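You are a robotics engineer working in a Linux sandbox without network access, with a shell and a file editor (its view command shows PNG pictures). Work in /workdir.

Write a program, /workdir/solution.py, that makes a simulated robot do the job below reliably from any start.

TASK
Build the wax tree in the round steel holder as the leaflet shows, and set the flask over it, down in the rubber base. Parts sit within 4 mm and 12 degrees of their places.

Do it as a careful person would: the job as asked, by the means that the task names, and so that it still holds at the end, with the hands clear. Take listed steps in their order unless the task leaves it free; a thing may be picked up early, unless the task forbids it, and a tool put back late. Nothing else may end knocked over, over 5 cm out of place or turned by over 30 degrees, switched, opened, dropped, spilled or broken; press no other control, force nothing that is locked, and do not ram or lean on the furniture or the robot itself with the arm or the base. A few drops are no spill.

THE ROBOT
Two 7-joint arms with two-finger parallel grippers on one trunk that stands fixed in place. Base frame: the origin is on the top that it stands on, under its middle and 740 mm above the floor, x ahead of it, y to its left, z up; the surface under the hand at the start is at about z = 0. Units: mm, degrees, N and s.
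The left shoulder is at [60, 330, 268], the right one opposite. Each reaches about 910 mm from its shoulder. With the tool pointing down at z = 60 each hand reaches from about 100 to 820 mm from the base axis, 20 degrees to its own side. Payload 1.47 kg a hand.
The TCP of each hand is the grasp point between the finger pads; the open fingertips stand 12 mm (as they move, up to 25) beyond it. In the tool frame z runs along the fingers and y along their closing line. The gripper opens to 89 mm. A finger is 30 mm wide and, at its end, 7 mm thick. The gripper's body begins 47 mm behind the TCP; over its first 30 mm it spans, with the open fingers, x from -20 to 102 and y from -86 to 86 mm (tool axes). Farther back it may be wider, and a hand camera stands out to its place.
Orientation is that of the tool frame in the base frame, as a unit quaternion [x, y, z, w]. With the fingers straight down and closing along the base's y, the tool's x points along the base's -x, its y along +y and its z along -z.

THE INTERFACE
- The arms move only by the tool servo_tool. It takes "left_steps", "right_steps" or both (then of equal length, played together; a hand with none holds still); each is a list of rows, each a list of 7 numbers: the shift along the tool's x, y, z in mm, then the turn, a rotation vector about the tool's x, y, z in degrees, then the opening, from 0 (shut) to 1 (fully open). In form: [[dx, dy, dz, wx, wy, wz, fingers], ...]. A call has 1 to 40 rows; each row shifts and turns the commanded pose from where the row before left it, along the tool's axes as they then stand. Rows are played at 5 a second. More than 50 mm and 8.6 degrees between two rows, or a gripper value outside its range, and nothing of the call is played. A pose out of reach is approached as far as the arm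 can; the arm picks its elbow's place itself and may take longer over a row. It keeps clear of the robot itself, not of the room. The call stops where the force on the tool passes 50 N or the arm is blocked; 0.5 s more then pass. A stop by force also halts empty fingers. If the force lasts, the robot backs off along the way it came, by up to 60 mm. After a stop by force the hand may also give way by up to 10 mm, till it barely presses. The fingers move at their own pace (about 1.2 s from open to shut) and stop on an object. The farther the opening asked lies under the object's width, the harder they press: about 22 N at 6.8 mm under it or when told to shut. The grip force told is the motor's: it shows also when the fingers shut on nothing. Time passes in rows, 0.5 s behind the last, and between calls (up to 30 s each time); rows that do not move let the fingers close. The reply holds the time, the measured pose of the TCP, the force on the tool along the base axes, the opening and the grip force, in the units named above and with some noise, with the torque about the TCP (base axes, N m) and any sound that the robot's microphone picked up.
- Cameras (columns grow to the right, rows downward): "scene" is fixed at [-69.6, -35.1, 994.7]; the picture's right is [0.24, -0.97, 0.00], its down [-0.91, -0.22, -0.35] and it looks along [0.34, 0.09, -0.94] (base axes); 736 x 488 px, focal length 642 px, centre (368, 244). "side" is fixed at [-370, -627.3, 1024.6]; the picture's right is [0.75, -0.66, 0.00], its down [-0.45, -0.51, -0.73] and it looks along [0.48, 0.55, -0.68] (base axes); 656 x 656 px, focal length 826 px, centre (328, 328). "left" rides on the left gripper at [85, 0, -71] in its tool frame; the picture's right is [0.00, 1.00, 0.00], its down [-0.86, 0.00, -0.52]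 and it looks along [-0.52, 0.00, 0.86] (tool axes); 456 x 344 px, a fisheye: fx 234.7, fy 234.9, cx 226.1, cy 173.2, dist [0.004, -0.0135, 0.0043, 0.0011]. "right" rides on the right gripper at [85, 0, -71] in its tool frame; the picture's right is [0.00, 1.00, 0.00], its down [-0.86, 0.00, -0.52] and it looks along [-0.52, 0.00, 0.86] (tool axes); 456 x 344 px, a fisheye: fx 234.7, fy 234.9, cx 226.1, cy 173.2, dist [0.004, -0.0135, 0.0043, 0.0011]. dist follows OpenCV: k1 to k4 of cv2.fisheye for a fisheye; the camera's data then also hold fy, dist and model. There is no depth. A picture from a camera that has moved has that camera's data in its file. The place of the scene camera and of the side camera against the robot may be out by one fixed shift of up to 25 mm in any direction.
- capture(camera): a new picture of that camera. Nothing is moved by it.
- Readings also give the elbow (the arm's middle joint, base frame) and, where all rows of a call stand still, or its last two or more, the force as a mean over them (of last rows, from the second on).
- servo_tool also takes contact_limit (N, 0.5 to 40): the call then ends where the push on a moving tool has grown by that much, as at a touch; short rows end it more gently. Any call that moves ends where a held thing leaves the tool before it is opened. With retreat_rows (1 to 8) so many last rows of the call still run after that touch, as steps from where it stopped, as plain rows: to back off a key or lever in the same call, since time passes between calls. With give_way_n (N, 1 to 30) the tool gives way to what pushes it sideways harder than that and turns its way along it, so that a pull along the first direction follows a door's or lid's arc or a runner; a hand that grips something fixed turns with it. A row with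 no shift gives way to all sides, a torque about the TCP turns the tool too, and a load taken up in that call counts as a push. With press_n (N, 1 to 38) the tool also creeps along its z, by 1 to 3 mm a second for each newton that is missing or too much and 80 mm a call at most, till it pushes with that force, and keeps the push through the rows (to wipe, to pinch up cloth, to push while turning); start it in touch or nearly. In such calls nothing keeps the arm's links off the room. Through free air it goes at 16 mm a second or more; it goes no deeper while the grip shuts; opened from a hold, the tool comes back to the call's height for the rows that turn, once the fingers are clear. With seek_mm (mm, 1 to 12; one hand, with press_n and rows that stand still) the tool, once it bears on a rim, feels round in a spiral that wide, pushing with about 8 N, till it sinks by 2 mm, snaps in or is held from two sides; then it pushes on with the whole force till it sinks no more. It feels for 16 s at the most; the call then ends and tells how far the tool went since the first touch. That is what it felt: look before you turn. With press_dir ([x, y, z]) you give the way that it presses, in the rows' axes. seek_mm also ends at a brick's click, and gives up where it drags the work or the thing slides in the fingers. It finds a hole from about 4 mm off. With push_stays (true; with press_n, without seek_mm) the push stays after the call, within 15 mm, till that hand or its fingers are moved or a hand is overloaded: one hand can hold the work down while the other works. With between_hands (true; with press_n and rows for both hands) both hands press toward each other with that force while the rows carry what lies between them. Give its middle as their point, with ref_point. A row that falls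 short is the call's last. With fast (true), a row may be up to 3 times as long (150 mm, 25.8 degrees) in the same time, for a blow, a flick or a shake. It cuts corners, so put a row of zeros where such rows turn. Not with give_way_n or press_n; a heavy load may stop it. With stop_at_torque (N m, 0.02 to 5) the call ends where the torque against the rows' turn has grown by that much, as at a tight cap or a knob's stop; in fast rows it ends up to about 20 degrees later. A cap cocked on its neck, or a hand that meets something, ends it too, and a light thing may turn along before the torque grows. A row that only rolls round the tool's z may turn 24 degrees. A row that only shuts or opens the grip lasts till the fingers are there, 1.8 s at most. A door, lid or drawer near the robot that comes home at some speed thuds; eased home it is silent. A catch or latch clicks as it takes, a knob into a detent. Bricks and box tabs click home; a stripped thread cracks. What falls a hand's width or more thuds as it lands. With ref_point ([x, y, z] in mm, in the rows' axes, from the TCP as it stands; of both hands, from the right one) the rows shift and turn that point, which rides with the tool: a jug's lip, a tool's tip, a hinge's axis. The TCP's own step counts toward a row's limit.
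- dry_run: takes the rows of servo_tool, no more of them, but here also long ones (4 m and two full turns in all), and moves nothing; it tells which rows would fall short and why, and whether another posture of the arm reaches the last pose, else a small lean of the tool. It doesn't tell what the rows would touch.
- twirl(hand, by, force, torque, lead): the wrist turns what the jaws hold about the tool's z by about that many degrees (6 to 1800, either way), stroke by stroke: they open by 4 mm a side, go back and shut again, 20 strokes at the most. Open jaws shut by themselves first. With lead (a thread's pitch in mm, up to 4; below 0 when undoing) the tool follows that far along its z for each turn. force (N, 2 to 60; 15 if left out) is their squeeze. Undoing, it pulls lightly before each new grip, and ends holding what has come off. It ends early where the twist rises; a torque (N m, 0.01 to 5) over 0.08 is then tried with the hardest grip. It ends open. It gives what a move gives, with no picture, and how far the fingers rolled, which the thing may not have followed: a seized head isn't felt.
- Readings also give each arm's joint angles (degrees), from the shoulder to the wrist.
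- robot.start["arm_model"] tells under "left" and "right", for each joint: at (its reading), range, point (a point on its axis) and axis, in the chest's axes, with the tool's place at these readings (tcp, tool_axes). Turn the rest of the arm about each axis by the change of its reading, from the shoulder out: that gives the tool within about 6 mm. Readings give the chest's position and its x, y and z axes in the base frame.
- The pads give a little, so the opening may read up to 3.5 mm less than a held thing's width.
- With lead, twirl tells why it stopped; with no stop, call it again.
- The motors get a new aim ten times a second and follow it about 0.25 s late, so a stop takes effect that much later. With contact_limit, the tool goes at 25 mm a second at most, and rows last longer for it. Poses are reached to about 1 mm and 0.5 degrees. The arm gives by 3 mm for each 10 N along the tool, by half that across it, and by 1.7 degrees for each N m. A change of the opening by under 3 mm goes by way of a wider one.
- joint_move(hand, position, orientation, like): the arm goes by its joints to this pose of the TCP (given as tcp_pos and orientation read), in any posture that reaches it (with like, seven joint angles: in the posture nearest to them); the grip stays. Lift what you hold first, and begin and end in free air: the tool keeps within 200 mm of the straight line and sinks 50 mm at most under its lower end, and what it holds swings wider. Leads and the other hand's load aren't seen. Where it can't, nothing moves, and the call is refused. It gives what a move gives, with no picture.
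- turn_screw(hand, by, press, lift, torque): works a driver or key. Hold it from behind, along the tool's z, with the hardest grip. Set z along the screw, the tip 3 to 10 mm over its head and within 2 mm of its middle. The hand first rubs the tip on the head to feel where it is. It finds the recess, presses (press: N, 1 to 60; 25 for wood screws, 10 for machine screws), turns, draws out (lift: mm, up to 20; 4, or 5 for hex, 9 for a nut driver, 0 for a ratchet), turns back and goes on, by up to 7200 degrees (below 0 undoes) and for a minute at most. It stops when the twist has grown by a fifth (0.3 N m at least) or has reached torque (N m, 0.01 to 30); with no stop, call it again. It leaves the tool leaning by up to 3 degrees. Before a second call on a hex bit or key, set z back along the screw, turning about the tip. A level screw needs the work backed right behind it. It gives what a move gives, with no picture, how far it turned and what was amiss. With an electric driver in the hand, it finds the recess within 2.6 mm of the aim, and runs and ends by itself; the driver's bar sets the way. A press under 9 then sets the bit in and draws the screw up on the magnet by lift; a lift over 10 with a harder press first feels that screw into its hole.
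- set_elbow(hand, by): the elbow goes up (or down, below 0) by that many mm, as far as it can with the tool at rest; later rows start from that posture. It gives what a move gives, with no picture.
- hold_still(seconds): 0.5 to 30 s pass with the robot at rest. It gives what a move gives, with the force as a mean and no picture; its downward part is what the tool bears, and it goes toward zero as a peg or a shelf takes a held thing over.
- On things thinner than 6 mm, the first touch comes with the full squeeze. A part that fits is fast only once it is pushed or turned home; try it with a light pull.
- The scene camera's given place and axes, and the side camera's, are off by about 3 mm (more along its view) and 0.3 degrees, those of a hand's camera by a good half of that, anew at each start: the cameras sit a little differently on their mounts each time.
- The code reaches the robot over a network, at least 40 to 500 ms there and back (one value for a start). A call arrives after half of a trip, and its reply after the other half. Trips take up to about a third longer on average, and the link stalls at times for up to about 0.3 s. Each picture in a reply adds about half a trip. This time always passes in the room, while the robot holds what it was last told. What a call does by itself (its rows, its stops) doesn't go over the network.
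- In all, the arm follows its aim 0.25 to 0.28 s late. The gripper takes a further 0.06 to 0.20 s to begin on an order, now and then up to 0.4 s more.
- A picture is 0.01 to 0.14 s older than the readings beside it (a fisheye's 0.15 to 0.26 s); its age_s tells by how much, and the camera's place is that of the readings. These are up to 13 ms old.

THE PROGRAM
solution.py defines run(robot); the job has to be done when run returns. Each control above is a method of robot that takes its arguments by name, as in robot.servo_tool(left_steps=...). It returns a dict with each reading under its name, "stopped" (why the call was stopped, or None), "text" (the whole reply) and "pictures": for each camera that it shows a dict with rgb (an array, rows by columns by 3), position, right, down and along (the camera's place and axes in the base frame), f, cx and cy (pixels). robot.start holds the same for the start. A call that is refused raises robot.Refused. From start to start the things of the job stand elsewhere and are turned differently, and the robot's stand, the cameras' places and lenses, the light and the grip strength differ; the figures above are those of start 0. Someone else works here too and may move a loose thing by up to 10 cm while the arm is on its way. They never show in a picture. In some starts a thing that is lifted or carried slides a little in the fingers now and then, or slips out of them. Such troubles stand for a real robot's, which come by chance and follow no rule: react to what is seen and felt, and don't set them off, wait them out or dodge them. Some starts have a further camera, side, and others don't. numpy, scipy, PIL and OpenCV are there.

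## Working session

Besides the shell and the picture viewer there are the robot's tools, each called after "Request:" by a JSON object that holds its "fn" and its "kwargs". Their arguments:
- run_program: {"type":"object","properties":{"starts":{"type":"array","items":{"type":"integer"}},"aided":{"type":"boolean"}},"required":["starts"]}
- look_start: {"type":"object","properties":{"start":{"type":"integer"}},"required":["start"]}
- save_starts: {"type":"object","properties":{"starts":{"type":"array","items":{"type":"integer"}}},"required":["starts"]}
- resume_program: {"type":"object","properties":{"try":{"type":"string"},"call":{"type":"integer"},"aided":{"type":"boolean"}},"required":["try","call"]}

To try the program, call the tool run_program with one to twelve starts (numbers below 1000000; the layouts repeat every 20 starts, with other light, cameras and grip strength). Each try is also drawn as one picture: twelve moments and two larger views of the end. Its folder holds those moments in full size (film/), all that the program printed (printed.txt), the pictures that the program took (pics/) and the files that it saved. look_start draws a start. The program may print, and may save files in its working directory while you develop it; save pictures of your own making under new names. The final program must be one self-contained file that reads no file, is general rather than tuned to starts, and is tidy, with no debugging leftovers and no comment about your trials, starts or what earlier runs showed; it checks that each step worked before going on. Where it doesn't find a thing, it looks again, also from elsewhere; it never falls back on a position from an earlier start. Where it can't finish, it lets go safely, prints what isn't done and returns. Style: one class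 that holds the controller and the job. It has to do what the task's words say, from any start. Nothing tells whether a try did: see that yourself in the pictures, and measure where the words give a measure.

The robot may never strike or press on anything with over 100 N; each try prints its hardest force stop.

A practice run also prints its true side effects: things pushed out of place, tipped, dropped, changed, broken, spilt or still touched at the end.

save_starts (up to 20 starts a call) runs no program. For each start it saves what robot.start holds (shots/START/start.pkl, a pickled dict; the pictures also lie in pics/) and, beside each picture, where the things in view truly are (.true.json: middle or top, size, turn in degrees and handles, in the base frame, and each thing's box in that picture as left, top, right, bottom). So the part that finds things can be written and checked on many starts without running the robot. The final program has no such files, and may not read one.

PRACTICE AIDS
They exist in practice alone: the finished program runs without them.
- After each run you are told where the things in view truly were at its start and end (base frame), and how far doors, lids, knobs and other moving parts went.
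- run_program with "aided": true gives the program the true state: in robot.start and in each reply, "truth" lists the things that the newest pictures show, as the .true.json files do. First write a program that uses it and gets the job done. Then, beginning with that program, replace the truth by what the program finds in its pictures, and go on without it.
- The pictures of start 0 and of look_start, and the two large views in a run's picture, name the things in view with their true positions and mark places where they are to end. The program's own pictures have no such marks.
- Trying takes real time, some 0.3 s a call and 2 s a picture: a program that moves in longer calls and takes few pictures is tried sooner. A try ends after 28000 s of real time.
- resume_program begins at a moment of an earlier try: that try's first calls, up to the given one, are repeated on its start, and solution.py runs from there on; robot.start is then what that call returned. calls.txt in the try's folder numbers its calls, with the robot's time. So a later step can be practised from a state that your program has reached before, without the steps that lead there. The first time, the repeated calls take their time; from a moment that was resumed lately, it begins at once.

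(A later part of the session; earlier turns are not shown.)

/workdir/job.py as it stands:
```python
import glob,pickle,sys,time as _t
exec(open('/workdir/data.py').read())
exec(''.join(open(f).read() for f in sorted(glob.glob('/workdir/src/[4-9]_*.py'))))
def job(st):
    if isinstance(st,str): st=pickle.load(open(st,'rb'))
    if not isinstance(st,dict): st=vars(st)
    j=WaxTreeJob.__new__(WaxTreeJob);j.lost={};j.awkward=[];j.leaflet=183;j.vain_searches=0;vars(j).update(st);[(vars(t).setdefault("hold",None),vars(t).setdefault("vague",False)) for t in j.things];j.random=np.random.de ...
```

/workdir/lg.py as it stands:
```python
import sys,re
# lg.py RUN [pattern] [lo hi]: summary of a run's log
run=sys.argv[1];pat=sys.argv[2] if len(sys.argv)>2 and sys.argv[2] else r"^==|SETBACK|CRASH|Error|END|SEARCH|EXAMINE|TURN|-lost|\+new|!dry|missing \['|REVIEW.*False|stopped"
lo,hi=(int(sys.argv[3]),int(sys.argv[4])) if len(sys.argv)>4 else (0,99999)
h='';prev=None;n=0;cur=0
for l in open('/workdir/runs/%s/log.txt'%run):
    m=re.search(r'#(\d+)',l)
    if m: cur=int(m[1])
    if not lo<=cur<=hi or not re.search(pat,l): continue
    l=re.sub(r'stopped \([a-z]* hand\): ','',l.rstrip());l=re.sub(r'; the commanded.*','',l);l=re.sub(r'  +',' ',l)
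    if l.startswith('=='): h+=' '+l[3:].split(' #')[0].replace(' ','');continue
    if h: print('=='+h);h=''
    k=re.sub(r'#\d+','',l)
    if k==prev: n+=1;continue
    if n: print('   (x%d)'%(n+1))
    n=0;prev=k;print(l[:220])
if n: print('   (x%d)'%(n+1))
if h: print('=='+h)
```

```bash
cd /workdir && cut -c1-230 runs/028_start19/log.txt | grep -v "^ *\(dry\|servo\)" | head -120; cat dev_head.py | head -120
```

```text
SEARCH #298 ['signet']
   #299 502s joint l [244.8  52.1 142.8] F [-0.7  0.  -0.5] w 88.7 [  54  -25    6  158   -7   39 -132]  
   #301 capture left
   #302 506s joint l [257.8  30.6 142.9] F [0.2 1.2 0.8] w 88.7 [ 20 -12  39 141   0  55 -48]  
   #304 capture left
   #305 510s joint l [279.4  42.7 142.5] F [-1.7 -0.6  0.6] w 88.7 [ 43  -8   6 139   8  57  29]  
   #307 capture left
 -lost #307 heart[382.3  66.9  22. ] y95 t0 s0.60
 +new #307 heart[421.2  72.9   4.1] y174 t95 s0.97
 +new #307 signet[378.8   5.1   4.2] y169 t85 s0.67
EXAMINE #307 signet[378.8   5.1   4.2] y169 t85 s0.67
   #308 517s joint l [382.4   2.7 125.1] F [ 0.1  0.7 -0.6] w 88.7 [ 40  13   5 118   1  60  11]  
   #310 capture left
   #311 522s joint l [381.7   9.2 124.9] F [-0.1  0.4  0.2] w 88.7 [ 41   5   0 130  14  44  88]  
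   #313 capture left
   #314 527s joint l [376.1   0.2 124.7] F [-0.8  0.6  0.1] w 88.7 [ 45   8   6 126 -13  50 -64]  
   #316 capture left
 +new #316 signet[380.4   4.1   4.2] y168 t85 s0.95
  -> ['long trunk[356.6   0.4  22.5] y3 t0 s0.96', 'signet[380.4   4.1   4.2] y168 t85 s0.95']
== signet 1 #316 528s
PICK #316 left signet[316.  -75.1   4.2] y-81 t85 s0.96 tilt 40 cost 43 hold 30 rack
   #317 536s servo l [376.    0.3 124.6] F [-0.2  0.2  0.2] w 49.5 L  
   #318 538s joint l [310.5 -76.9  84.4] F [ 0.3  0.3 -0.2] w 49.5 [ 65  15   7 130 -62  48 -51]  
   #320 capture left
   #322 542s servo l [310.7 -76.6  84.3] F [-0.5 -0.6 -1.6] w 28.7 L  
   #323 544s servo l [310.  -77.5  49.6] F [-0.7  0.1 -0.6] w 28.7 L4  
   #324 545s servo l [311.1 -77.2  49.6] F [0.5 0.1 0. ] w 28.7 L  
   #325 547s servo l [311.3 -78.   29.6] F [0.3 1.  0.3] w 28.7 L3  
   #326 548s servo l [311.3 -78.   29.8] F [-0.3  0.1 -0.4] w 22.7 L  
   #327 550s servo l [311.4 -77.5  84. ] F [ 0.1 -0.1  0. ] w 22.7 L  
 got w 22.7 (23.2) signet[315.9 -76.6   4.2] y-80 t85 s0.97
   #328 553s joint l [438.2 110.4 226.8] F [-0.1  0.1  0. ] w 22.7 [ 35   2   2 114 -14  75 -33]  
   #329 555s joint l [424.5 176.7 439.9] F [-0.4  0.3 -0.9] w 22.7 [  2 -12   0 100  33 100 -15]  
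   #330 557s joint l [454.8 -64.5 456. ] F [-0.5 -0.3  0.3] w 22.7 [32 -4  7 95 15 62 54]  
   #332 capture left
   #333 capture right
   #334 562s joint l [454.8 -63.8 456.3] F [0.3 0.7 0.6] w 22.7 [ 31  -4   9  95  15  62 145]  
   #336 capture left
   #337 capture right
 GAUGE #337 4 signet agree 0.64 dfoot [-0.3 -0.4  0.6] drot [ 0.6 -0.1  0.5]
   #338 567s joint l [330.   69.9 249.8] F [-0.3 -0.5  0.2] w 22.7 [ 30 -13  10 126   8  75 143]  
   #339 569s joint l [163.5 257.8 138.7] F [ 0.8 -0.1  0.5] w 22.7 [ 28 -23  12 157   0  87 140]  
   #340 571s joint l [158.5 197.5  97.8] F [ 0.2 -0.2  0.5] w 22.7 [ 81 -32  23 174 -24  67 144]  
 INSERT #340 rack left yaw 120 lean 45
   #342 capture left
 GAUGE #342 1 signet agree 0.71 dfoot [-1.1  0.6 -1.2] drot [-1.3 -3.1  0.2]
 RACKSHIFT [-0.1  0.4  0. ]
   #344 575s servo l [159.3 196.7  51.3] F [-0.4 -0.2 -0.7] w 22.7 L4  
   #345 576s servo l [158.1 197.8  51.5] F [1.  0.4 0.3] w 22.7 L  
   #346 577s servo l [159.3 198.   51.4] F [-0.6  0.2  0.4] w 22.7 L  
   #347 578s servo l [158.3 197.8  51.2] F [ 0.  -0.2  0. ] w 22.7 L  
   #348 580s servo l [158.9 196.9  46.6] F [-0.1 -0.1  0.6] w 22.7 L3 TOUCH 
   #349 582s servo l [159.7 197.   46.8] F [0.4 0.1 0. ] w 22.7 L5 TOUCH 
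   #350 583s servo l [158.2 197.7  51.2] F [-0.5 -0.1  0.5] w 22.7 L  
   #351 584s servo l [158.1 197.6  51.2] F [-0.2  1.   0.2] w 22.7 L4  
   #352 584s servo l [159.6 197.6  51.3] F [-0.7  0.5  0.4] w 22.7 L  
   #353 587s servo l [160.3 197.8  47.9] F [-0.1 -0.8 -0.2] w 22.7 L3 TOUCH 
   #354 588s servo l [159.1 197.5  50.7] F [ 0.3 -0.4 -0.4] w 22.7 L  
   #355 588s servo l [157.1 198.1  50.9] F [-0.9  0.3 -0.4] w 22.7 L4  
   #356 589s servo l [157.4 197.   51.8] F [ 0.8 -0.6  0.1] w 22.7 L  
   #357 592s servo l [157.8 197.1  46.9] F [0.4 0.7 0.6] w 22.7 L3 TOUCH 
   #358 594s servo l [157.1 196.6  42.1] F [1.  0.6 2.5] w 22.7 L5  
 LETGO foot [179.  209.2   8.2] off [-1.7 -0.9 -0.8]
   #359 595s servo l [157.1 196.7  42. ] F [ 0.6 -0.6  0.5] w 28.9 L  
   #360 597s servo l [156.5 196.6  95.2] F [-0.2  1.   0.3] w 28.9 L  
   #361 599s servo l [156.6 196.6  95.2] F [ 0.1 -0.5 -1.1] w 49.9 L  
   #363 capture left
PICK #363 left signet[177.9 210.5  33.3] y120 t0 s0.92 tilt 22 cost 52 hold 44 seat
   #364 603s joint l [156.8 195.7 140.6] F [ 0.   0.7 -0.1] w 49.9 [ 80 -43  25 172 -20  77 135]  
   #365 607s joint l [177.  212.1 121.4] F [-0.8 -0.1 -0.8] w 49.9 [ 48 -36   2 165  -3  72  -9]  
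   #367 capture left
   #369 610s servo l [176.9 212.1 121.4] F [-1.2  0.3 -0.2] w 14.8 L  
   #370 612s servo l [177.6 212.7  85.6] F [-0.1 -0.1  0.6] w 14.8 L4  
   #371 613s servo l [177.8 211.7  85.6] F [-1.   0.3 -0.1] w 14.8 L  
   #372 615s servo l [177.6 211.6  67.8] F [-0.2  1.  -0.3] w 14.8 L3  
   #373 617s servo l [177.4 211.5  67.6] F [ 0.1 -0.5 -0.6] w 10.7 L  
   #374 619s servo l [178.3 210.6 122.6] F [-0.5 -0.6  0. ] w 10.7 L  
 got w 10.7 (10.5) signet[178.5 210.4  33.3] y119 t0 s0.88
   #375 621s joint l [455.3 -64.3 455.7] F [0.5 0.5 0.5] w 10.7 [37 -4  3 95 15 62 55]  
   #377 capture left
   #378 capture right
   #379 624s joint l [480.4 -62.1 449.8] F [ 0.1 -0.2 -0.4] w 10.7 [36 -1  2 93 16 61 53]  
   #381 capture left
   #382 capture right
 GAUGE #382 4 signet agree 0.56 dfoot [ 1.  -0.2  0.6] drot [ 0.1  2.3 -0.4]
   #383 629s joint l [424.7 176.5 441. ] F [0.9 0.5 0.7] w 10.7 [  0 -12   2 100  33 100 -15]  
   #384 631s joint l [261.2  47.9 151.6] F [-0.2 -0.5  0.5] w 10.7 [ 63 -13   5 146 -27  57 -60]  
 INSERT #384 signet 1 left yaw 36 lean 24
   #386 capture left
 GAUGE #386 1 signet agree 0.64 dfoot [ 1.2 -0.  -0.6] drot [ 0.1  2.4 -0.8]
 REFIT #386 lower runner [1.6 0.3] yaw -179.2 -> -175.0 agree 0.26
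   #388 636s servo l [261.3  50.2 105.3] F [-0.2  0.  -0.3] w 10.7 L4  
   #389 636s servo l [262.2  50.3 106.8] F [ 0.7 -0.3 -0.7] w 10.7 L  
   #390 639s servo l [263.3  50.5  99.8] F [-0.2 -0.7  0.2] w 10.7 L  
   #392 capture left
 LEAN #392 1.5
   #393 642s servo l [263.5  48.1  97.7] F [ 0.5 -0.3 -0.5] w 10.7 L  
 LETGO foot [263.4  48.   35.7] off [ 1.7 -2.   0.6]
   #394 643s servo l [263.5  48.2  97.7] F [ 0.4 -0.7  0.3] w 15.7 L  
   #395 645s servo l [261.4  48.1 152.9] F [0.  0.  0.1] w 15.7 L  
   #396 646s servo l [261.4  47.9 152.8] F [ 0.8 -0.2  0.2] w 49.7 L  
   #398 capture left
 REFIT #398 lower runner [ 0.6 -0.6] yaw -180.0 -> 175.6 agree 0.11
 CONFIRM #398 signet 1 ['0.13']
SETBACK #398 signet 1 the signet 1 is not in its place
PICK #399 left signet[226.1 371.7   4.2] y-141 t85 s0.88 tilt 50 cost 185 hold 40 rack
   #400 654s joint l [343.  236.2 188.4] F [ 0.3 -0.3  0.1] w 49.7 [ 40 -31 -10 152 -23  63 -66]  
   #401 655s joint l [297.  369.5 185.2] F [ 0.  -0.6  0.8] w 49.7 [ 18 -50 -28 160 -19  70 -73]  
   #402 658s joint l [220.4 379.5 194. ] F [-0.7 -0.5 -0.5] w 49.7 [-24 -86 -61 173 -11  83 -85]  
   #403 659s joint l [220.  378.9  83.6] F [1.4 0.2 0.6] w 49.7 [ -23  -66  -88  179  -32   64 -100]  
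   #405 capture left
   #407 663s servo l [219.9 378.7  83.5] F [-1.2  0.7  0.3] w 28.7 L  
   #408 665s servo l [220.3 379.8  46.8] F [-0.1  0.  -0.6] w 28.7 L4  
   #409 667s servo l [220.3 380.   30.2] F [0.9 0.1 0.6] w 28.7 L3  
   #410 668s servo l [220.3 379.9  30.3] F [-0.1  0.6  1.4] w 22.7 L  
   #411 670s servo l [220.3 380.   84.4] F [0.4 1.  0.3] w 22.7 L  
 got w 22.7 (23.2) signet[226.1 372.    4.2] y-142 t85 s0.91
   #412 672s joint l [220.7 380.1 129.6] F [-0.4  0.1  0.2] w 22.7 [-26 -75 -75 177 -22  74 -95]  
   #413 674s joint l [220.4 380.3 194. ] F [-0.3  1.  -0.2] w 22.7 [-23 -84 -61 173 -10  82 -86]  
   #414 675s joint l [219.1 385.8 281.1] F [-0.4  0.2 -0.5] w 22.7 [-16 -84 -45 162   4  88 -77]  

import pickle,builtins,traceback,base64,time as _time,copy as _copy
np.set_printoptions(precision=1,suppress=True,linewidth=220)
_log=open('log.txt','w')
def log(*a): builtins.print(*a,file=_log,flush=True)
class Tap:
    """development only: logs every call and keeps the pictures with the truth"""
    def __init__(s,r): s._r=r;s.Refused=r.Refused;s.start=r.start;s.n=0;s.t=0;s.truth=None;s.extra=None
    def __getattr__(s,name):
        def call(**kw):
            try: o=getattr(s._r,name)(**kw)
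            except s.Refused as e: log('   !REFUSED',name,str(e)[:18],kw.get('hand',''),np.round(kw.get('position',0)),np.round(kw.get('like',0),1));raise
            s.n+=1;s.t=o.get('time_s',s.t)
            if name=='capture':
                t=o.get('truth');s.truth=t['things'] if isinstance(t,dict) else t
                pickle.dump(dict(o,truth=s.truth,extra=s.extra() if s.extra else None),open('cap%04d.pkl'%s.n,'wb'))
                log('   #%d capture'%s.n,kw['camera'])
            elif name=='dry_run':
                if 'short' in o['text']: log('   !dry',o['text'][:300])
            elif name!='hold_still':
                h=kw.get('hand') or ('left' if 'left_steps' in kw else 'right')
                snd=[l for l in o['text'].split('\n') if 'sound' in l or 'heard' in l or 'short' in l]
                st=o['stopped'] or '';st='TOUCH' if 'as much as was asked' in st else st[:160]
                log('   #%d %.0fs %s %s'%(s.n,s.t,name[:5],h[0]),np.array(o[h+'_tcp_pos']),'F',np.array(o[h+'_wrist_force']),'w',o[h+'_gripper_width'],(str(np.array(o[h+'_joint angles']).round().astype(int))+(' !DEV like %s'%np.array(kw['like']).round().astype(int) if abs(np.array(kw['like'])-o[h+'_joint angles']).max()>15 else '')) if name[0]=='j' else 'L%s'%kw.get('contact_limit',''),st,snd or '')
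            return o
        return call
def _bare(t):
    return None if t is None else SimpleNamespace(**{**vars(t),'views':[]})
def _state(j):
    th=[_bare(t) for t in j.things];ix={id(t):k for k,t in enumerate(j.things)}
    return dict(things=th,tree={n:th[ix[id(t)]] for n,t in j.tree.items() if id(t) in ix},load={h:_bare(l) for h,l in j.load.items()},aim=j.aim,jaws=j.jaws,mount=j.mount,holder=j.holder,holes=j.holes,trail={h:t[-4:] for h,t in j.trail.items()},failed=j.failed,lost=j.lost,awkward=j.awkward,leaflet=j.leaflet,readings={k:v for k,v in j.readings.items() if k not in('pictures','truth')})
def _d(t): return '%s%s y%.0f t%.0f s%.2f%s'%(t.kind,middle_of(t).round(1),heading(t.T[:,0]),angle(t.T[:3,2],Z),t.score,'L'*t.leans)
def _hook(name,before=None,after=None):
    f=getattr(WaxTreeJob,name)
    def g(j,*a,**k):
        c=before(j,*a) if before else None
        r=f(j,*a,**k)
        if after: after(j,r,c,*a)
        return r
    setattr(WaxTreeJob,name,g)
_adv=WaxTreeJob.advance
def _advance(j,seat):
    pickle.dump(_state(j),open('state%04d.pkl'%j.robot.n,'wb'))
    try: return _adv(j,seat)
    except Setback as e: log('SETBACK #%d'%j.robot.n,seat.name,e);raise
WaxTreeJob.advance=_advance
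_hook('fill',lambda j,s:(s.name not in j.tree) and log('== %s #%d %.0fs'%(s.name,j.robot.n,j.robot.t)))
_hook('survey',None,lambda j,r,c:log('SURVEY missing',j.missing(),'\n  '+'\n  '.join(_d(t) for t in j.things)))
_hook('calibrate',lambda j,v:dict(j.mount),lambda j,r,c,v:log('CALIB',r,[(h,(inv(c[h])@j.mount[h])[:3,3].round(2),turn_vector((inv(c[h])@j.mount[h])[:3,:3]).round(2)) for h in HANDS],j.holder))
_hook('pick',lambda j,m:log('PICK #%d'%j.robot.n,m.hand,_d(m.thing),'tilt %.0f cost %.0f'%(angle((m.thing.T@inv(m.hold.grip))[:3,2],-Z),m.way.cost),'hold',m.hold.cost,'seat' if m.goal.seat else 'rack' if m.goal.depth else 'aside'),lambda j,r,c,m:log(' got w %.1f (%.1f)'%(j.load[m.hand].width,m.hold.width),_d(m.thing)))
def _g(j,r,c,h,v):
    l=j.load[h];log(' GAUGE #%d'%j.robot.n,len(v),l.kind,'agree %.2f'%agreement(v,new_thing(l.kind,r)),'dfoot',(r-l.T)[:3,3].round(1),'drot',turn_vector(r[:3,:3]@l.T[:3,:3].T).round(1))
_hook('gauge',None,_g)
_hook('lean_of',None,lambda j,r,c,n,v:log(' LEAN #%d %.1f'%(j.robot.n,r)))
_hook('find_holes',None,lambda j,r,c:log('HOLES',*[apply(inv(j.all_of('rack')[0].T),h)[:2].round(1) for h in j.holes]))
_hook('refit',lambda j,n,*v:j.tree[n].T,lambda j,r,c,n,*v:log(' REFIT #%d'%j.robot.n,n,(j.tree[n].T-c)[:2,3].round(1),'yaw %.1f -> %.1f'%(heading(c[:,0]),heading(j.tree[n].T[:,0])),'agree %.2f'%agreement([j.unhidden(u,j.tree[n],j.tree.values()) for u in v],j.tree[n])))
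def _i(j,h,g): j._goal=g;log(' INSERT #%d'%j.robot.n,g.seat.name if g.seat else 'rack',h,'yaw %.0f'%heading(g.T[:,0]),'lean %.0f'%angle(j.tool(h)[:3,2],-Z))
_hook('insert',_i)
_hook('set_down',lambda j,h,g:setattr(j,'_goal',g))
_hook('let_go',lambda j,h:log(' LETGO foot',j.foot(h),'off',(j.foot(h)-j._goal.T[:3,3]).round(1) if hasattr(j,'_goal') else ''))
_hook('square_up',lambda j,s:log(' TURN #%d'%j.robot.n,s.name,'%.1f'%j.yaw_error(s,j.tree[s.name].T)))
_hook('search',lambda j,*p:j.missing() and log('SEARCH #%d'%j.robot.n,j.missing(),*p),lambda j,r,c,*p:j.missing() and log(' still missing',j.missing()))
_hook('examine',lambda j,t:log('EXAMINE #%d'%j.robot.n,_d(t)),lambda j,r,c,t:log('  ->',[_d(u) for u in j.things if norm(middle_of(u)-middle_of(t))<30]))
_hook('follow_rack',None,lambda j,r,c,*a:log(' RACKSHIFT',r))
_hook('confirm',lambda j,s,V:log(' CONFIRM #%d'%j.robot.n,s.name,['%.2f'%likeness(v,s.kind,j.tree[s.name].T,4)[0] for v in V]))
_hook('review',None,lambda j,r,c,st:log('REVIEW #%d'%j.robot.n,r,[(s.name,round(j.yaw_error(s,j.tree[s.name].T))) for s in st if s.name in j.tree and s.yaw is not None]))
def _ts(j,r,c,*a):
    now={id(t) for t in j.things};was={id(t) for t in c}
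    if len(was)>2:
        for t in c:
            if id(t) not in now: log(' -lost #%d'%j.robot.n,_d(t))
        for t in j.things:
            if id(t) not in was: log(' +new #%d'%j.robot.n,_d(t))
_hook('take_stock',lambda j,*a:list(j.things),_ts)
_hook('drag',lambda j,m:log('DRAG #%d'%j.robot.n,m.hand,_d(m.thing),m.shift,'tilt %.0f'%angle((m.thing.T@inv(m.hold.grip))[:3,2],-Z)))
_hook('press',None,lambda j,r,c,h,*a:log(' SEEK #%d'%j.robot.n,(j.foot(h)-j._goal.T[:3,3]).round(1) if j.load[h] else '',[l[:150] for l in j.readings['text'].split('\n') if not l.startswith(('left_','right_','chest','time'))][:2]))
STATE=None;UNTIL=None
def run(robot):
    r=Tap(robot)
    if STATE:
        n,st=STATE;st=pickle.loads(base64.b64decode(st));r.n=n
        r.start=dict(st['readings'],pictures={h:dict(right=X,down=Y,along=Z,position=0*X) for h in HANDS})
    j=WaxTreeJob(r);r.extra=lambda:_state(j)
    if STATE:
        vars(j).update(st);[vars(t).setdefault('vague',False) for t in j.things];j.furnish(j.holder);j.survey=j.search
    if UNTIL:
        global STAGES
        full=[len(g) for g in STAGES];STAGES=[g for g in ([x for x in g if any(x is y for y in SEATS[:UNTIL])] for g in STAGES) if g]
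        rv=j.review;j.review=lambda st:len(st)!=full[[g[0] is st[0] for g in STAGES].index(True)] or rv(st)
    try: j.work()
    except Exception: log('CRASH',traceback.format_exc());builtins.print('CRASH')
    log('END %.0fs #%d'%(r.t,r.n),'cpu %.0f'%_time.process_time())
_hook('unseat',lambda j:log('UNSEAT #%d'%j.robot.n,[s.name for s in SEATS if s.name in j.tree][-1]))
```

View /workdir/runs/028_start19/film.png

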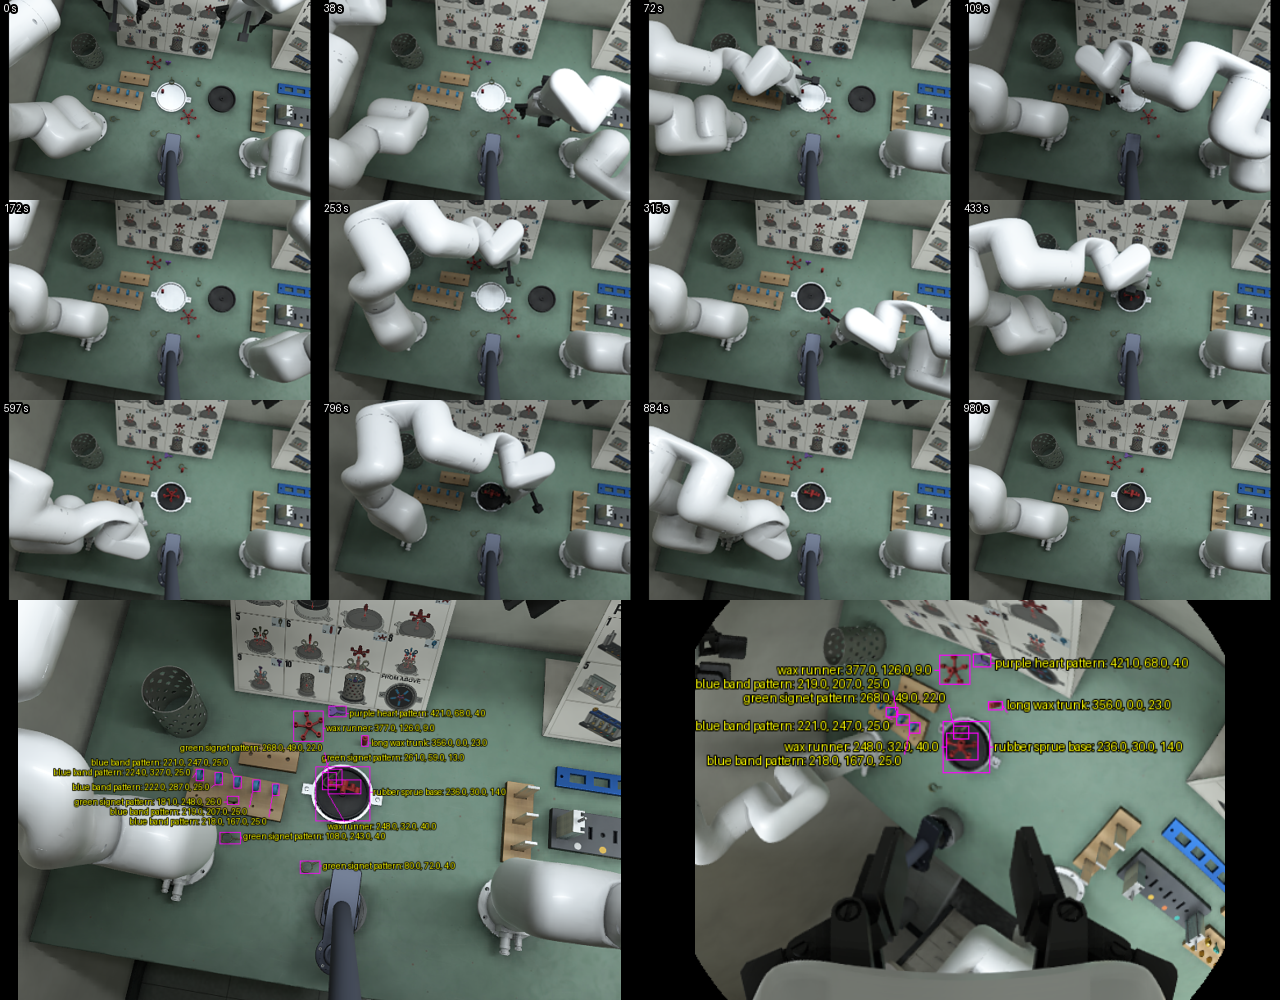

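```bash
cd /workdir && cat t28.py; python lg.py 027_start19 "" 0 310; for n in signet runner heart; do python t28.py 027_start19 200 310 $n | tail -22; done
```

```text
import sys,glob,pickle,numpy as np
run=sys.argv[1];lo=int(sys.argv[2]);hi=int(sys.argv[3]);last={}
for f in sorted(glob.glob('/workdir/runs/%s/cap*.pkl'%run)):
    n=int(f[-8:-4])
    if not lo<=n<=hi: continue
    o=pickle.load(open(f,'rb'));out=[]
    for t in o['truth'] or []:
        if sys.argv[4] in t['name']:
            s='(%d,%d,%d)y%d t%d'%(*t['centre'],t['yaw'],t['tilt'])
            if s not in last: out.append(s)
            last[s]=1
    if out: print(n,' '.join(out))
== rubberbase
EXAMINE #81 signet[302.2 37.4 11.2] y-80 t68 s0.97L
 +new #90 signet[302.5 37.3 11. ] y-79 t66 s0.95L
 #173 297s servo l [238. 31.2 36.5] F [ 0.3 -1.2 1.2] w 15.5 L stopped in row 5 (left hand): it sank and bears again, or is held from two sides
== shorttrunk
SETBACK #195 short trunk the short trunk has slid in the fingers
   (x2)
 #224 372s servo r [237.4 31.1 49.6] F [ 0.6 -0.3 1.3] w 11.4 L stopped in row 5 (right hand): it sank and bears again, or is held from two sides
== lowerrunner
 #251 413s servo l [241.6 29.9 66.4] F [-0.9 0.4 1.2] w 13.9 L stopped in row 5 (left hand): it sank and bears again, or is held from two sides
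== signet1
EXAMINE #256 signet[227.5 364.7 9.5] y-129 t109 s0.77L
 +new #274 signet[226.1 371.7 4.2] y-141 t85 s0.88
SETBACK #292 signet 1 the signet slipped out
SEARCH #294 ['signet']
201 (80,72,4)y-146 t85 (108,243,4)y-177 t85 (180,170,26)y-180 t0 (323,-75,4)y-81 t85 (231,366,4)y-142 t85
290 (447,-87,423)y8 t35
298 (253,59,21)y12 t93
201 (377,126,9)y-178 t0 (170,-53,9)y65 t0
244 (236,35,96)y-158 t0
256 (237,33,41)y-161 t0
298 (236,33,41)y-160 t0
201 (381,65,18)y-88 t0
```

```bash
cd /workdir && cut -c1-200 runs/027_start19/log.txt | awk '/#25[0-9]/{f=1} f{print} /#310/{exit}' | head -90
```

```text
   #250 410s servo l [241.6  30.   71.7] F [-0.9  0.4  0.8] w 13.9 L5 TOUCH 
   #251 413s servo l [241.6  29.9  66.4] F [-0.9  0.4  1.2] w 13.9 L stopped in row 5 (left hand): it sank and bears again, or is held from two sides; the commanded pose is now the measured one 
 SEEK #251 [ 0.1 -1.1 -0.3] ["left joints allow a turn about the tool's z of: [230.0, -120.0]", 'the left tool went since the first touch: [-0.5, 0.7, -5.2]']
 LETGO foot [239.4  29.9  32.2] off [ 0.1 -1.1 -0.3]
   #252 414s servo l [241.6  29.8  66.3] F [0.  0.2 0.3] w 20.3 L  
   #253 416s servo l [241.6  30.  122.6] F [ 0.7 -0.5 -0.1] w 20.3 L  
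   #254 418s servo l [241.6  30.  122.3] F [0.1 0.3 0. ] w 50.4 L  
   #256 capture left
 REFIT #256 lower runner [-1.1 -0.4] yaw 179.9 -> -179.2 agree 0.77
 LEAN #256 0.5
 CONFIRM #256 lower runner ['0.91']
== signet 1 #256 419s
EXAMINE #256 signet[227.5 364.7   9.5] y-129 t109 s0.77L
   #257 422s joint l [298.5 225.9 137.4] F [-1.2  0.3  0.1] w 50.4 [ 21 -32   3 160   1  56  22]  
   #258 423s joint l [232.4 365.3 129.6] F [-0.3  0.7  0.1] w 50.4 [-10 -50   0 171  -2  69  -7]  
   #259 425s servo l [232.4 365.4 129.5] F [ 0.6 -0.4 -0.4] w 88.7 L  
   #261 capture left
   #262 429s joint l [227.2 369.6 129.6] F [ 0.1 -0.3  0.4] w 88.7 [-26 -62   0 177  10  70  63]  
   #264 capture left
   !REFUSED joint_move it found no way th left [228. 360. 130.] [ -37.7  -86.7   47.6  176.9   39.1   83.3 -123. ]
   #265 434s joint l [230.4 357.  141.2] F [-0.4 -0.7 -0.1] w 88.7 [-30 -74  22 177  23  76 -28]  
   !REFUSED joint_move it found no way th left [228. 360. 130.] [ -37.7  -86.7   47.6  176.9   39.1   83.3 -123. ]
   !REFUSED joint_move it found no way th left [230. 356. 138.] [-34.7 -80.5  35.7 176.9  31.9  79.9 -76.6]
   #266 435s joint l [230.1 356.1 140.4] F [ 0.5  0.5 -0.1] w 88.7 [-32 -77  28 177  27  77 -52]  
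   !REFUSED joint_move it found no way th left [230. 356. 138.] [-34.7 -80.5  35.7 176.9  31.9  79.9 -76.6]
   #267 437s joint l [230.2 355.6 139.2] F [-0.5  0.6  0.4] w 88.7 [-31 -77  30 177  27  77 -62]  
   !REFUSED joint_move it found no way th left [230. 356. 138.] [-34.7 -80.5  35.7 176.9  31.9  79.9 -76.6]
   #268 438s servo l [228.9 355.7 137.7] F [0.5 0.3 0.1] w 88.7 L  
   !REFUSED joint_move it found no way th left [228. 360. 130.] [ -37.7  -86.7   47.6  176.9   39.1   83.3 -123. ]
   !REFUSED joint_move it found no way th left [229. 357. 134.] [-36.2 -83.6  41.6 176.9  35.5  81.6 -99.8]
   !REFUSED joint_move it found no way th left [229. 356. 136.] [-35.4 -82.1  38.7 176.9  33.7  80.7 -88.2]
   #269 440s servo l [229.  356.6 137.3] F [ 0.2  0.9 -0.6] w 88.7 L  
   !REFUSED joint_move it found no way th left [229. 357. 134.] [-36.2 -83.6  41.6 176.9  35.5  81.6 -99.8]
   #270 441s servo l [228.4 356.  134.6] F [-0.6  0.  -1. ] w 88.7 L  
   !REFUSED joint_move it found no way th left [228. 360. 130.] [ -37.7  -86.7   47.6  176.9   39.1   83.3 -123. ]
   !REFUSED joint_move it found no way th left [228. 358. 132.] [ -37.   -85.2   44.6  176.9   37.3   82.5 -111.4]
   #271 442s servo l [229.3 357.4 132.1] F [ 0.7 -0.4 -0.4] w 88.7 L  
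   !REFUSED joint_move it found no way th left [228. 360. 130.] [ -37.7  -86.7   47.6  176.9   39.1   83.3 -123. ]
   #272 444s servo l [228.  360.3 129.4] F [-0.3 -1.2  0.2] w 88.7 L  
   #274 capture left
 +new #274 signet[226.1 371.7   4.2] y-141 t85 s0.88
  -> ['signet[226.1 371.7   4.2] y-141 t85 s0.88']
PICK #274 left signet[179.5 168.7  33.3] y-180 t0 s0.82 tilt 22 cost 27 hold 44 seat
   #275 449s servo l [228.2 360.3 129.6] F [ 0.3 -0.8 -0.7] w 49.8 L  
   #276 451s joint l [177.5 168.7 121.7] F [ 0.5 -0.6 -0.1] w 49.8 [  38  -33    2  164   16   67 -149]  
   #278 capture left
   #280 454s servo l [177.6 168.9 121.8] F [-0.1  0.   0. ] w 14.5 L  
   #281 456s servo l [176.6 170.2  86. ] F [-0.8  0.1  1.1] w 14.5 L4  
   #282 457s servo l [176.7 170.2  86.1] F [-0.1  0.2 -0.8] w 14.5 L  
   #283 458s servo l [178.2 169.4  86.1] F [ 0.8 -0.1 -0.4] w 14.5 L  
   #284 459s servo l [177.8 170.7  86.2] F [ 0.  -0.6 -0.2] w 14.5 L  
   #285 461s servo l [178.9 169.2  66.8] F [ 0.  -0.6  0. ] w 14.5 L3  
   #286 462s servo l [178.7 169.4  67.3] F [ 0.   1.1 -0.2] w 10.7 L  
   #287 464s servo l [179.6 169.5 121.4] F [ 0.5 -0.5 -0.3] w 10.7 L  
 got w 10.7 (10.5) signet[179.5 169.9  33.3] y-179 t0 s0.64
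   #288 470s joint l [454.7 -64.6 456.1] F [-0.1  0.2 -1.2] w 10.7 [31 -4  9 95 15 62 55]  
   #290 capture left
   #291 capture right
 GAUGE #291 2 signet agree 0.50 dfoot [-0.6 -0.   0.7] drot [ 0.   0.3 -0. ]
   #292 476s joint l [260.8  47.  151.2] F [ 1.5 -0.7  0.3] w 3.3 [  47  -14   -4  146   25   55 -117]  
SETBACK #292 signet 1 the signet slipped out
   #294 479s servo l [260.4  47.  191.3] F [-0.6 -0.2 -0.2] w 3.3 L  
SEARCH #294 ['signet']
   #295 482s joint l [244.4  46.9 142.3] F [-0.3 -0.1  1.5] w 3.3 [  41  -24   20  156   -1   42 -118]  
   #296 484s servo l [244.4  47.1 142.2] F [ 0.  -0.2 -0.2] w 88.8 L  ['heard: thud']
   #298 capture left
   #299 488s joint l [262.2  30.  142.8] F [-1.1 -0.3 -0.4] w 88.8 [ 54  -7   4 139  -5  57 -27]  
   #301 capture left
   #302 492s joint l [279.8  48.4 142.7] F [-0.2  0.2  0.1] w 88.8 [ 44 -10   4 142  10  55  42]  
   #304 capture left
   #305 497s joint l [254.3  27.5 163.1] F [-0.3  0.7  0.7] w 88.8 [ 47 -11   6 139  10  59  39]  
   #307 capture left
   #308 501s joint l [234.3  12.2 162.4] F [0.2 0.1 0.4] w 88.8 [ 55  -9   9 137  -5  61 -32]  
   #310 capture left
```

```bash
cd /workdir && for n in signet runner heart trunk; do python t28.py 028_start19 0 1000 $n | tail -22; echo; done; cut -c1-200 runs/028_start19/log.txt | awk '/#46[0-9]/{f=1} f{print}' | grep -v "servo\|joint" | head -70
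```

```text
381 (505,-73,417)y-146 t41
386 (261,47,110)y36 t1
392 (263,50,58)y36 t1
398 (258,55,21)y49 t108
423 (453,-80,430)y-73 t47
427 (465,-84,434)y18 t5
432 (182,250,84)y-91 t0
443 (182,248,26)y-92 t2
459 (483,-72,428)y42 t50
463 (509,-69,421)y43 t50
468 (265,46,110)y-143 t1
473 (266,43,59)y-144 t1
479 (261,59,13)y65 t85 (268,49,22)y-115 t90
501 (322,-80,4)y149 t85
518 (454,-79,431)y-74 t55
522 (463,-84,435)y18 t15
528 (180,210,83)y120 t2
559 (455,-80,429)y-73 t53
563 (463,-83,433)y19 t13
564 (463,-83,434)y19 t13
568 (180,247,84)y-92 t0
578 (181,248,26)y-92 t0

301 (377,126,9)y-178 t0 (238,33,43)y-158 t24
398 (248,32,40)y-147 t65

301 (421,68,4)y-3 t94

301 (236,30,26)y-86 t0 (356,0,23)y179 t0

   #460 capture right
   #463 capture left
   #464 capture right
 GAUGE #464 4 signet agree 0.57 dfoot [-0.   0.  -0.4] drot [ 0.2 -0.3  0.5]
 INSERT #466 signet 1 left yaw -144 lean 38
   #468 capture left
 GAUGE #468 1 signet agree 0.72 dfoot [ 0.6 -0.1 -0.5] drot [ 0.2  2.6 -0.5]
 REFIT #468 lower runner [-0.8 -1.4] yaw 175.6 -> 173.2 agree 0.09
   #473 capture left
 LEAN #473 3.8
 LETGO foot [262.7  46.2  35. ] off [-2.2  3.1 -0.1]
   #479 capture left
 REFIT #479 lower runner [-0.1 -0.5] yaw 180.0 -> 178.0 agree 0.10
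 CONFIRM #479 signet 1 ['0.02']
SETBACK #479 signet 1 the signet 1 is not in its place
PICK #480 left signet[378.2   4.6   4.2] y172 t85 s0.61 tilt 40 cost 42 hold 110 aside
   #485 capture left
 got w 2.9 (2.9) signet[380.4   4.3   4.2] y167 t85 s0.93
 LETGO foot [312.2 -98.6   2.1] off [ 0.7 -0.3 -2.7]
   #501 capture left
PICK #501 left signet[325.9 -74.    4.2] y149 t85 s0.94 tilt 40 cost 17 hold 30 rack
   #504 capture left
 got w 22.6 (23.2) signet[325.8 -73.6   4.2] y149 t85 s0.94
   #518 capture left
   #519 capture right
   #522 capture left
   #523 capture right
 GAUGE #523 4 signet agree 0.67 dfoot [-0.1  0.   1. ] drot [-0.2  0.2  0.3]
 INSERT #526 rack left yaw 120 lean 45
   #528 capture left
 GAUGE #528 1 signet agree 0.51 dfoot [ 3.1  0.2 -3.9] drot [-2.7 11.8 -1.1]
 RACKSHIFT [-1.8 -2.   0. ]
SETBACK #553 signet 1 the signet did not go in
   #559 capture left
   #560 capture right
   #563 capture left
   #564 capture right
 GAUGE #564 4 signet agree 0.66 dfoot [-0.1 -0.1  2.2] drot [-1.  -2.1 -1. ]
 INSERT #566 rack left yaw -90 lean 43
   #568 capture left
 GAUGE #568 1 signet agree 0.83 dfoot [-0.8  0.1  0.7] drot [1.1 1.  0.8]
 RACKSHIFT [2.1 0.5 0. ]
 LETGO foot [180.9 248.4   8.2] off [-0.7  0.7 -0.8]
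   #578 capture left
EXAMINE #578 signet[107.2 248.8   4.2] y-172 t85 s0.75
  -> ['signet[107.2 248.8   4.2] y-172 t85 s0.75']
EXAMINE #578 signet[107.2 248.8   4.2] y-172 t85 s0.75
  -> ['signet[107.2 248.8   4.2] y-172 t85 s0.75']
EXAMINE #578 signet[107.2 248.8   4.2] y-172 t85 s0.75
  -> ['signet[107.2 248.8   4.2] y-172 t85 s0.75']
EXAMINE #578 signet[107.2 248.8   4.2] y-172 t85 s0.75
  -> ['signet[107.2 248.8   4.2] y-172 t85 s0.75']
EXAMINE #578 signet[107.2 248.8   4.2] y-172 t85 s0.75
  -> ['signet[107.2 248.8   4.2] y-172 t85 s0.75']
EXAMINE #578 signet[107.2 248.8   4.2] y-172 t85 s0.75
  -> ['signet[107.2 248.8   4.2] y-172 t85 s0.75']
EXAMINE #578 signet[107.2 248.8   4.2] y-172 t85 s0.75
  -> ['signet[107.2 248.8   4.2] y-172 t85 s0.75']
EXAMINE #578 signet[107.2 248.8   4.2] y-172 t85 s0.75
  -> ['signet[107.2 248.8   4.2] y-172 t85 s0.75']
EXAMINE #578 signet[107.2 248.8   4.2] y-172 t85 s0.75
  -> ['signet[107.2 248.8   4.2] y-172 t85 s0.75']
EXAMINE #578 signet[107.2 248.8   4.2] y-172 t85 s0.75
  -> ['signet[107.2 248.8   4.2] y-172 t85 s0.75']
EXAMINE #578 signet[107.2 248.8   4.2] y-172 t85 s0.75
  -> ['signet[107.2 248.8   4.2] y-172 t85 s0.75']
EXAMINE #578 signet[107.2 248.8   4.2] y-172 t85 s0.75
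  -> ['signet[107.2 248.8   4.2] y-172 t85 s0.75']
EXAMINE #578 signet[107.2 248.8   4.2] y-172 t85 s0.75
  -> ['signet[107.2 248.8   4.2] y-172 t85 s0.75']
```

```bash
cd /workdir && cat t48.py; python t48.py 028_start19 60 301 304 307 386 392 398
```

```text
exec(open('/workdir/job.py').read())
# t48.py RUN mm caps...: crops round the holder with the tree's outlines
run=sys.argv[1];ims=[]
for n in map(int,sys.argv[3:]):
    v=cap(run,n);s=v.state;it=[(t.kind,t.T) for k,t in s.tree.items() if k!='holder'];h=v.hand
    if s.load[h]: it.append((s.load[h].kind,v.tool[h]@s.load[h].T))
    top=max(T[2,3] for k,T in it)
    ims.append(label(drawn(v,it,440,float(sys.argv[2]),s.holder+[0,0,min(top,60)]),str(n)))
sheet(ims,min(3,len(ims)))
```

View /workdir/v/l.png

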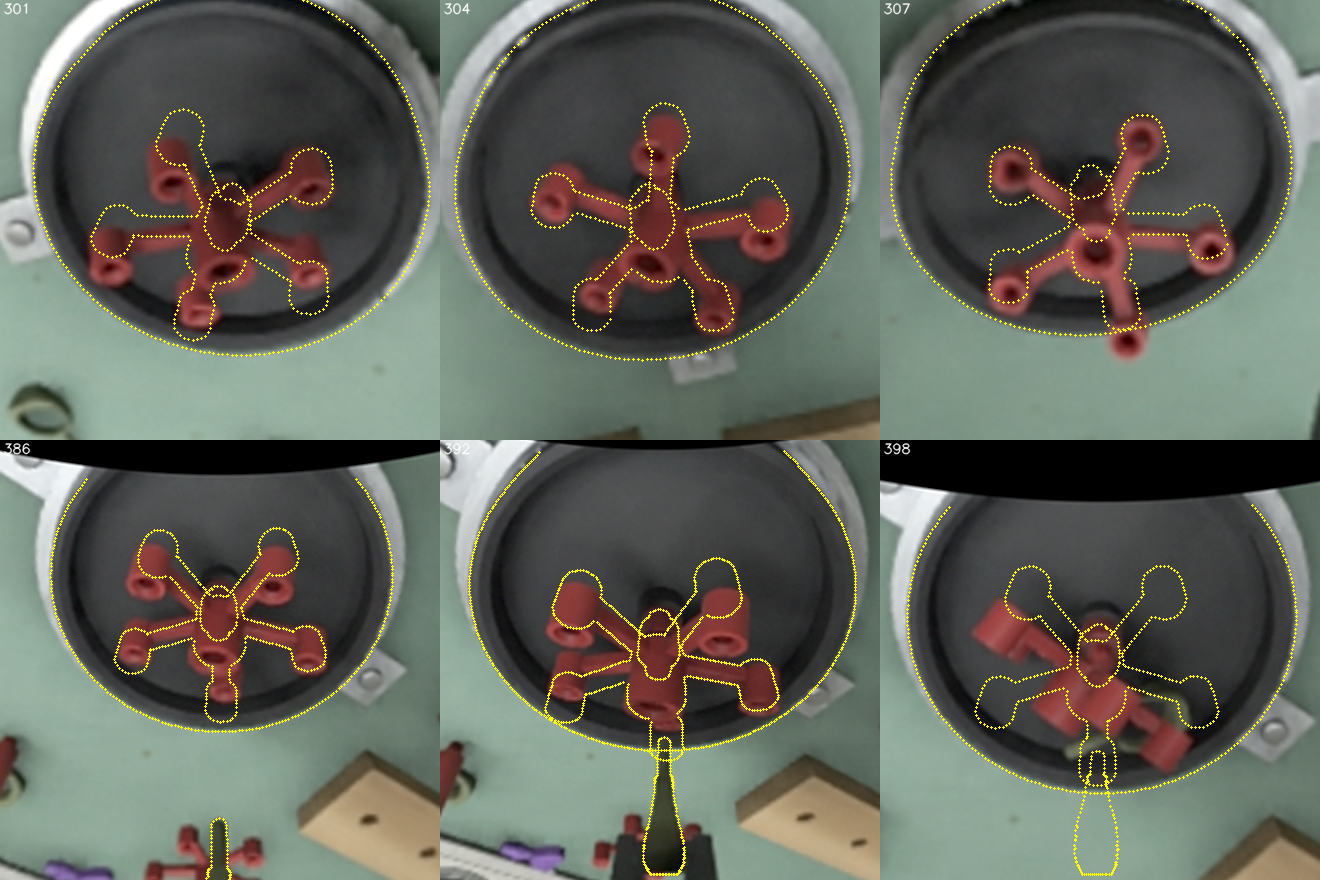

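```bash
cd /workdir && for d in runs/0{19,2[0-7]}_*; do n=$(grep -c "slipped out" $d/log.txt); s=$(grep -c "has slid" $d/log.txt); e=$(grep END $d/log.txt); echo "$d out=$n slid=$s $e $(grep 'slipped out' $d/log.txt | cut -d' ' -f2- | tr '\n' ';')"; done 2>/dev/null
```

```text
runs/019_start0 out=0 slid=3 END 1464s #885 cpu 126 
runs/019_start10 out=0 slid=0 END 1193s #792 cpu 121 
runs/019_start11 out=0 slid=0 END 1211s #823 cpu 206 
runs/019_start12 out=0 slid=0 END 471s #127 cpu 286 
runs/019_start2 out=0 slid=1 END 1657s #917 cpu 103 
runs/019_start3 out=0 slid=0 END 700s #424 cpu 138 
runs/019_start4 out=0 slid=0 END 621s #295 cpu 244 
runs/019_start5 out=0 slid=0 END 565s #245 cpu 203 
runs/019_start6 out=0 slid=13 END 1785s #1175 cpu 215 
runs/019_start7 out=0 slid=0 END 1262s #937 cpu 105 
runs/019_start8 out=0 slid=0 END 1475s #1001 cpu 179 
runs/019_start9 out=0 slid=2 END 1275s #827 cpu 119 
runs/020_start0 out=0 slid=0 END 939s #402 cpu 158 
runs/021_start0 out=0 slid=0 END 126s #79 cpu 3 
runs/022_start0 out=0 slid=0 END 260s #82 cpu 5 
runs/023_start11 out=0 slid=0 END 1370s #890 cpu 218 
runs/023_start12 out=0 slid=0 END 1018s #457 cpu 361 
runs/023_start13 out=0 slid=0 END 1148s #466 cpu 332 
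runs/023_start15 out=0 slid=1 END 1292s #869 cpu 169 
runs/023_start16 out=0 slid=4 END 2216s #1406 cpu 454 
runs/023_start17 out=0 slid=0 END 1199s #640 cpu 257 
runs/023_start18 out=0 slid=0 END 1360s #685 cpu 321 
runs/023_start19 out=0 slid=0 END 1273s #365 cpu 776 
runs/023_start3 out=0 slid=0 END 1098s #667 cpu 152 
runs/023_start4 out=0 slid=1 END 1708s #1033 cpu 377 
runs/023_start5 out=0 slid=1 END 2043s #1128 cpu 397 
runs/024_start17 out=0 slid=0 END 160s #30 cpu 3 
runs/025_start18 out=0 slid=0 END 446s #246 cpu 4 
runs/026_start12 out=0 slid=0 END 496s #263 cpu 41 
runs/027_start1 out=1 slid=0 END 1952s #1167 cpu 198 #1115 flask the flask slipped out;
runs/027_start12 out=1 slid=0 END 1360s #718 cpu 307 #627 signet 1 the signet slipped out;
runs/027_start13 out=0 slid=1 END 1830s #919 cpu 227 
runs/027_start14 out=0 slid=0 END 1464s #870 cpu 147 
runs/027_start17 out=0 slid=0 END 1410s #897 cpu 220 
runs/027_start18 out=1 slid=0 END 2024s #1111 cpu 287 #285 signet 2 the signet slipped out;
runs/027_start19 out=3 slid=2 END 8154s #4829 cpu 1731 #292 signet 1 the signet slipped out;#586 signet 3 the signet slipped out;#708 signet 3 the signet slipped out;
runs/027_start3 out=0 slid=0 END 1562s #955 cpu 251 
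```

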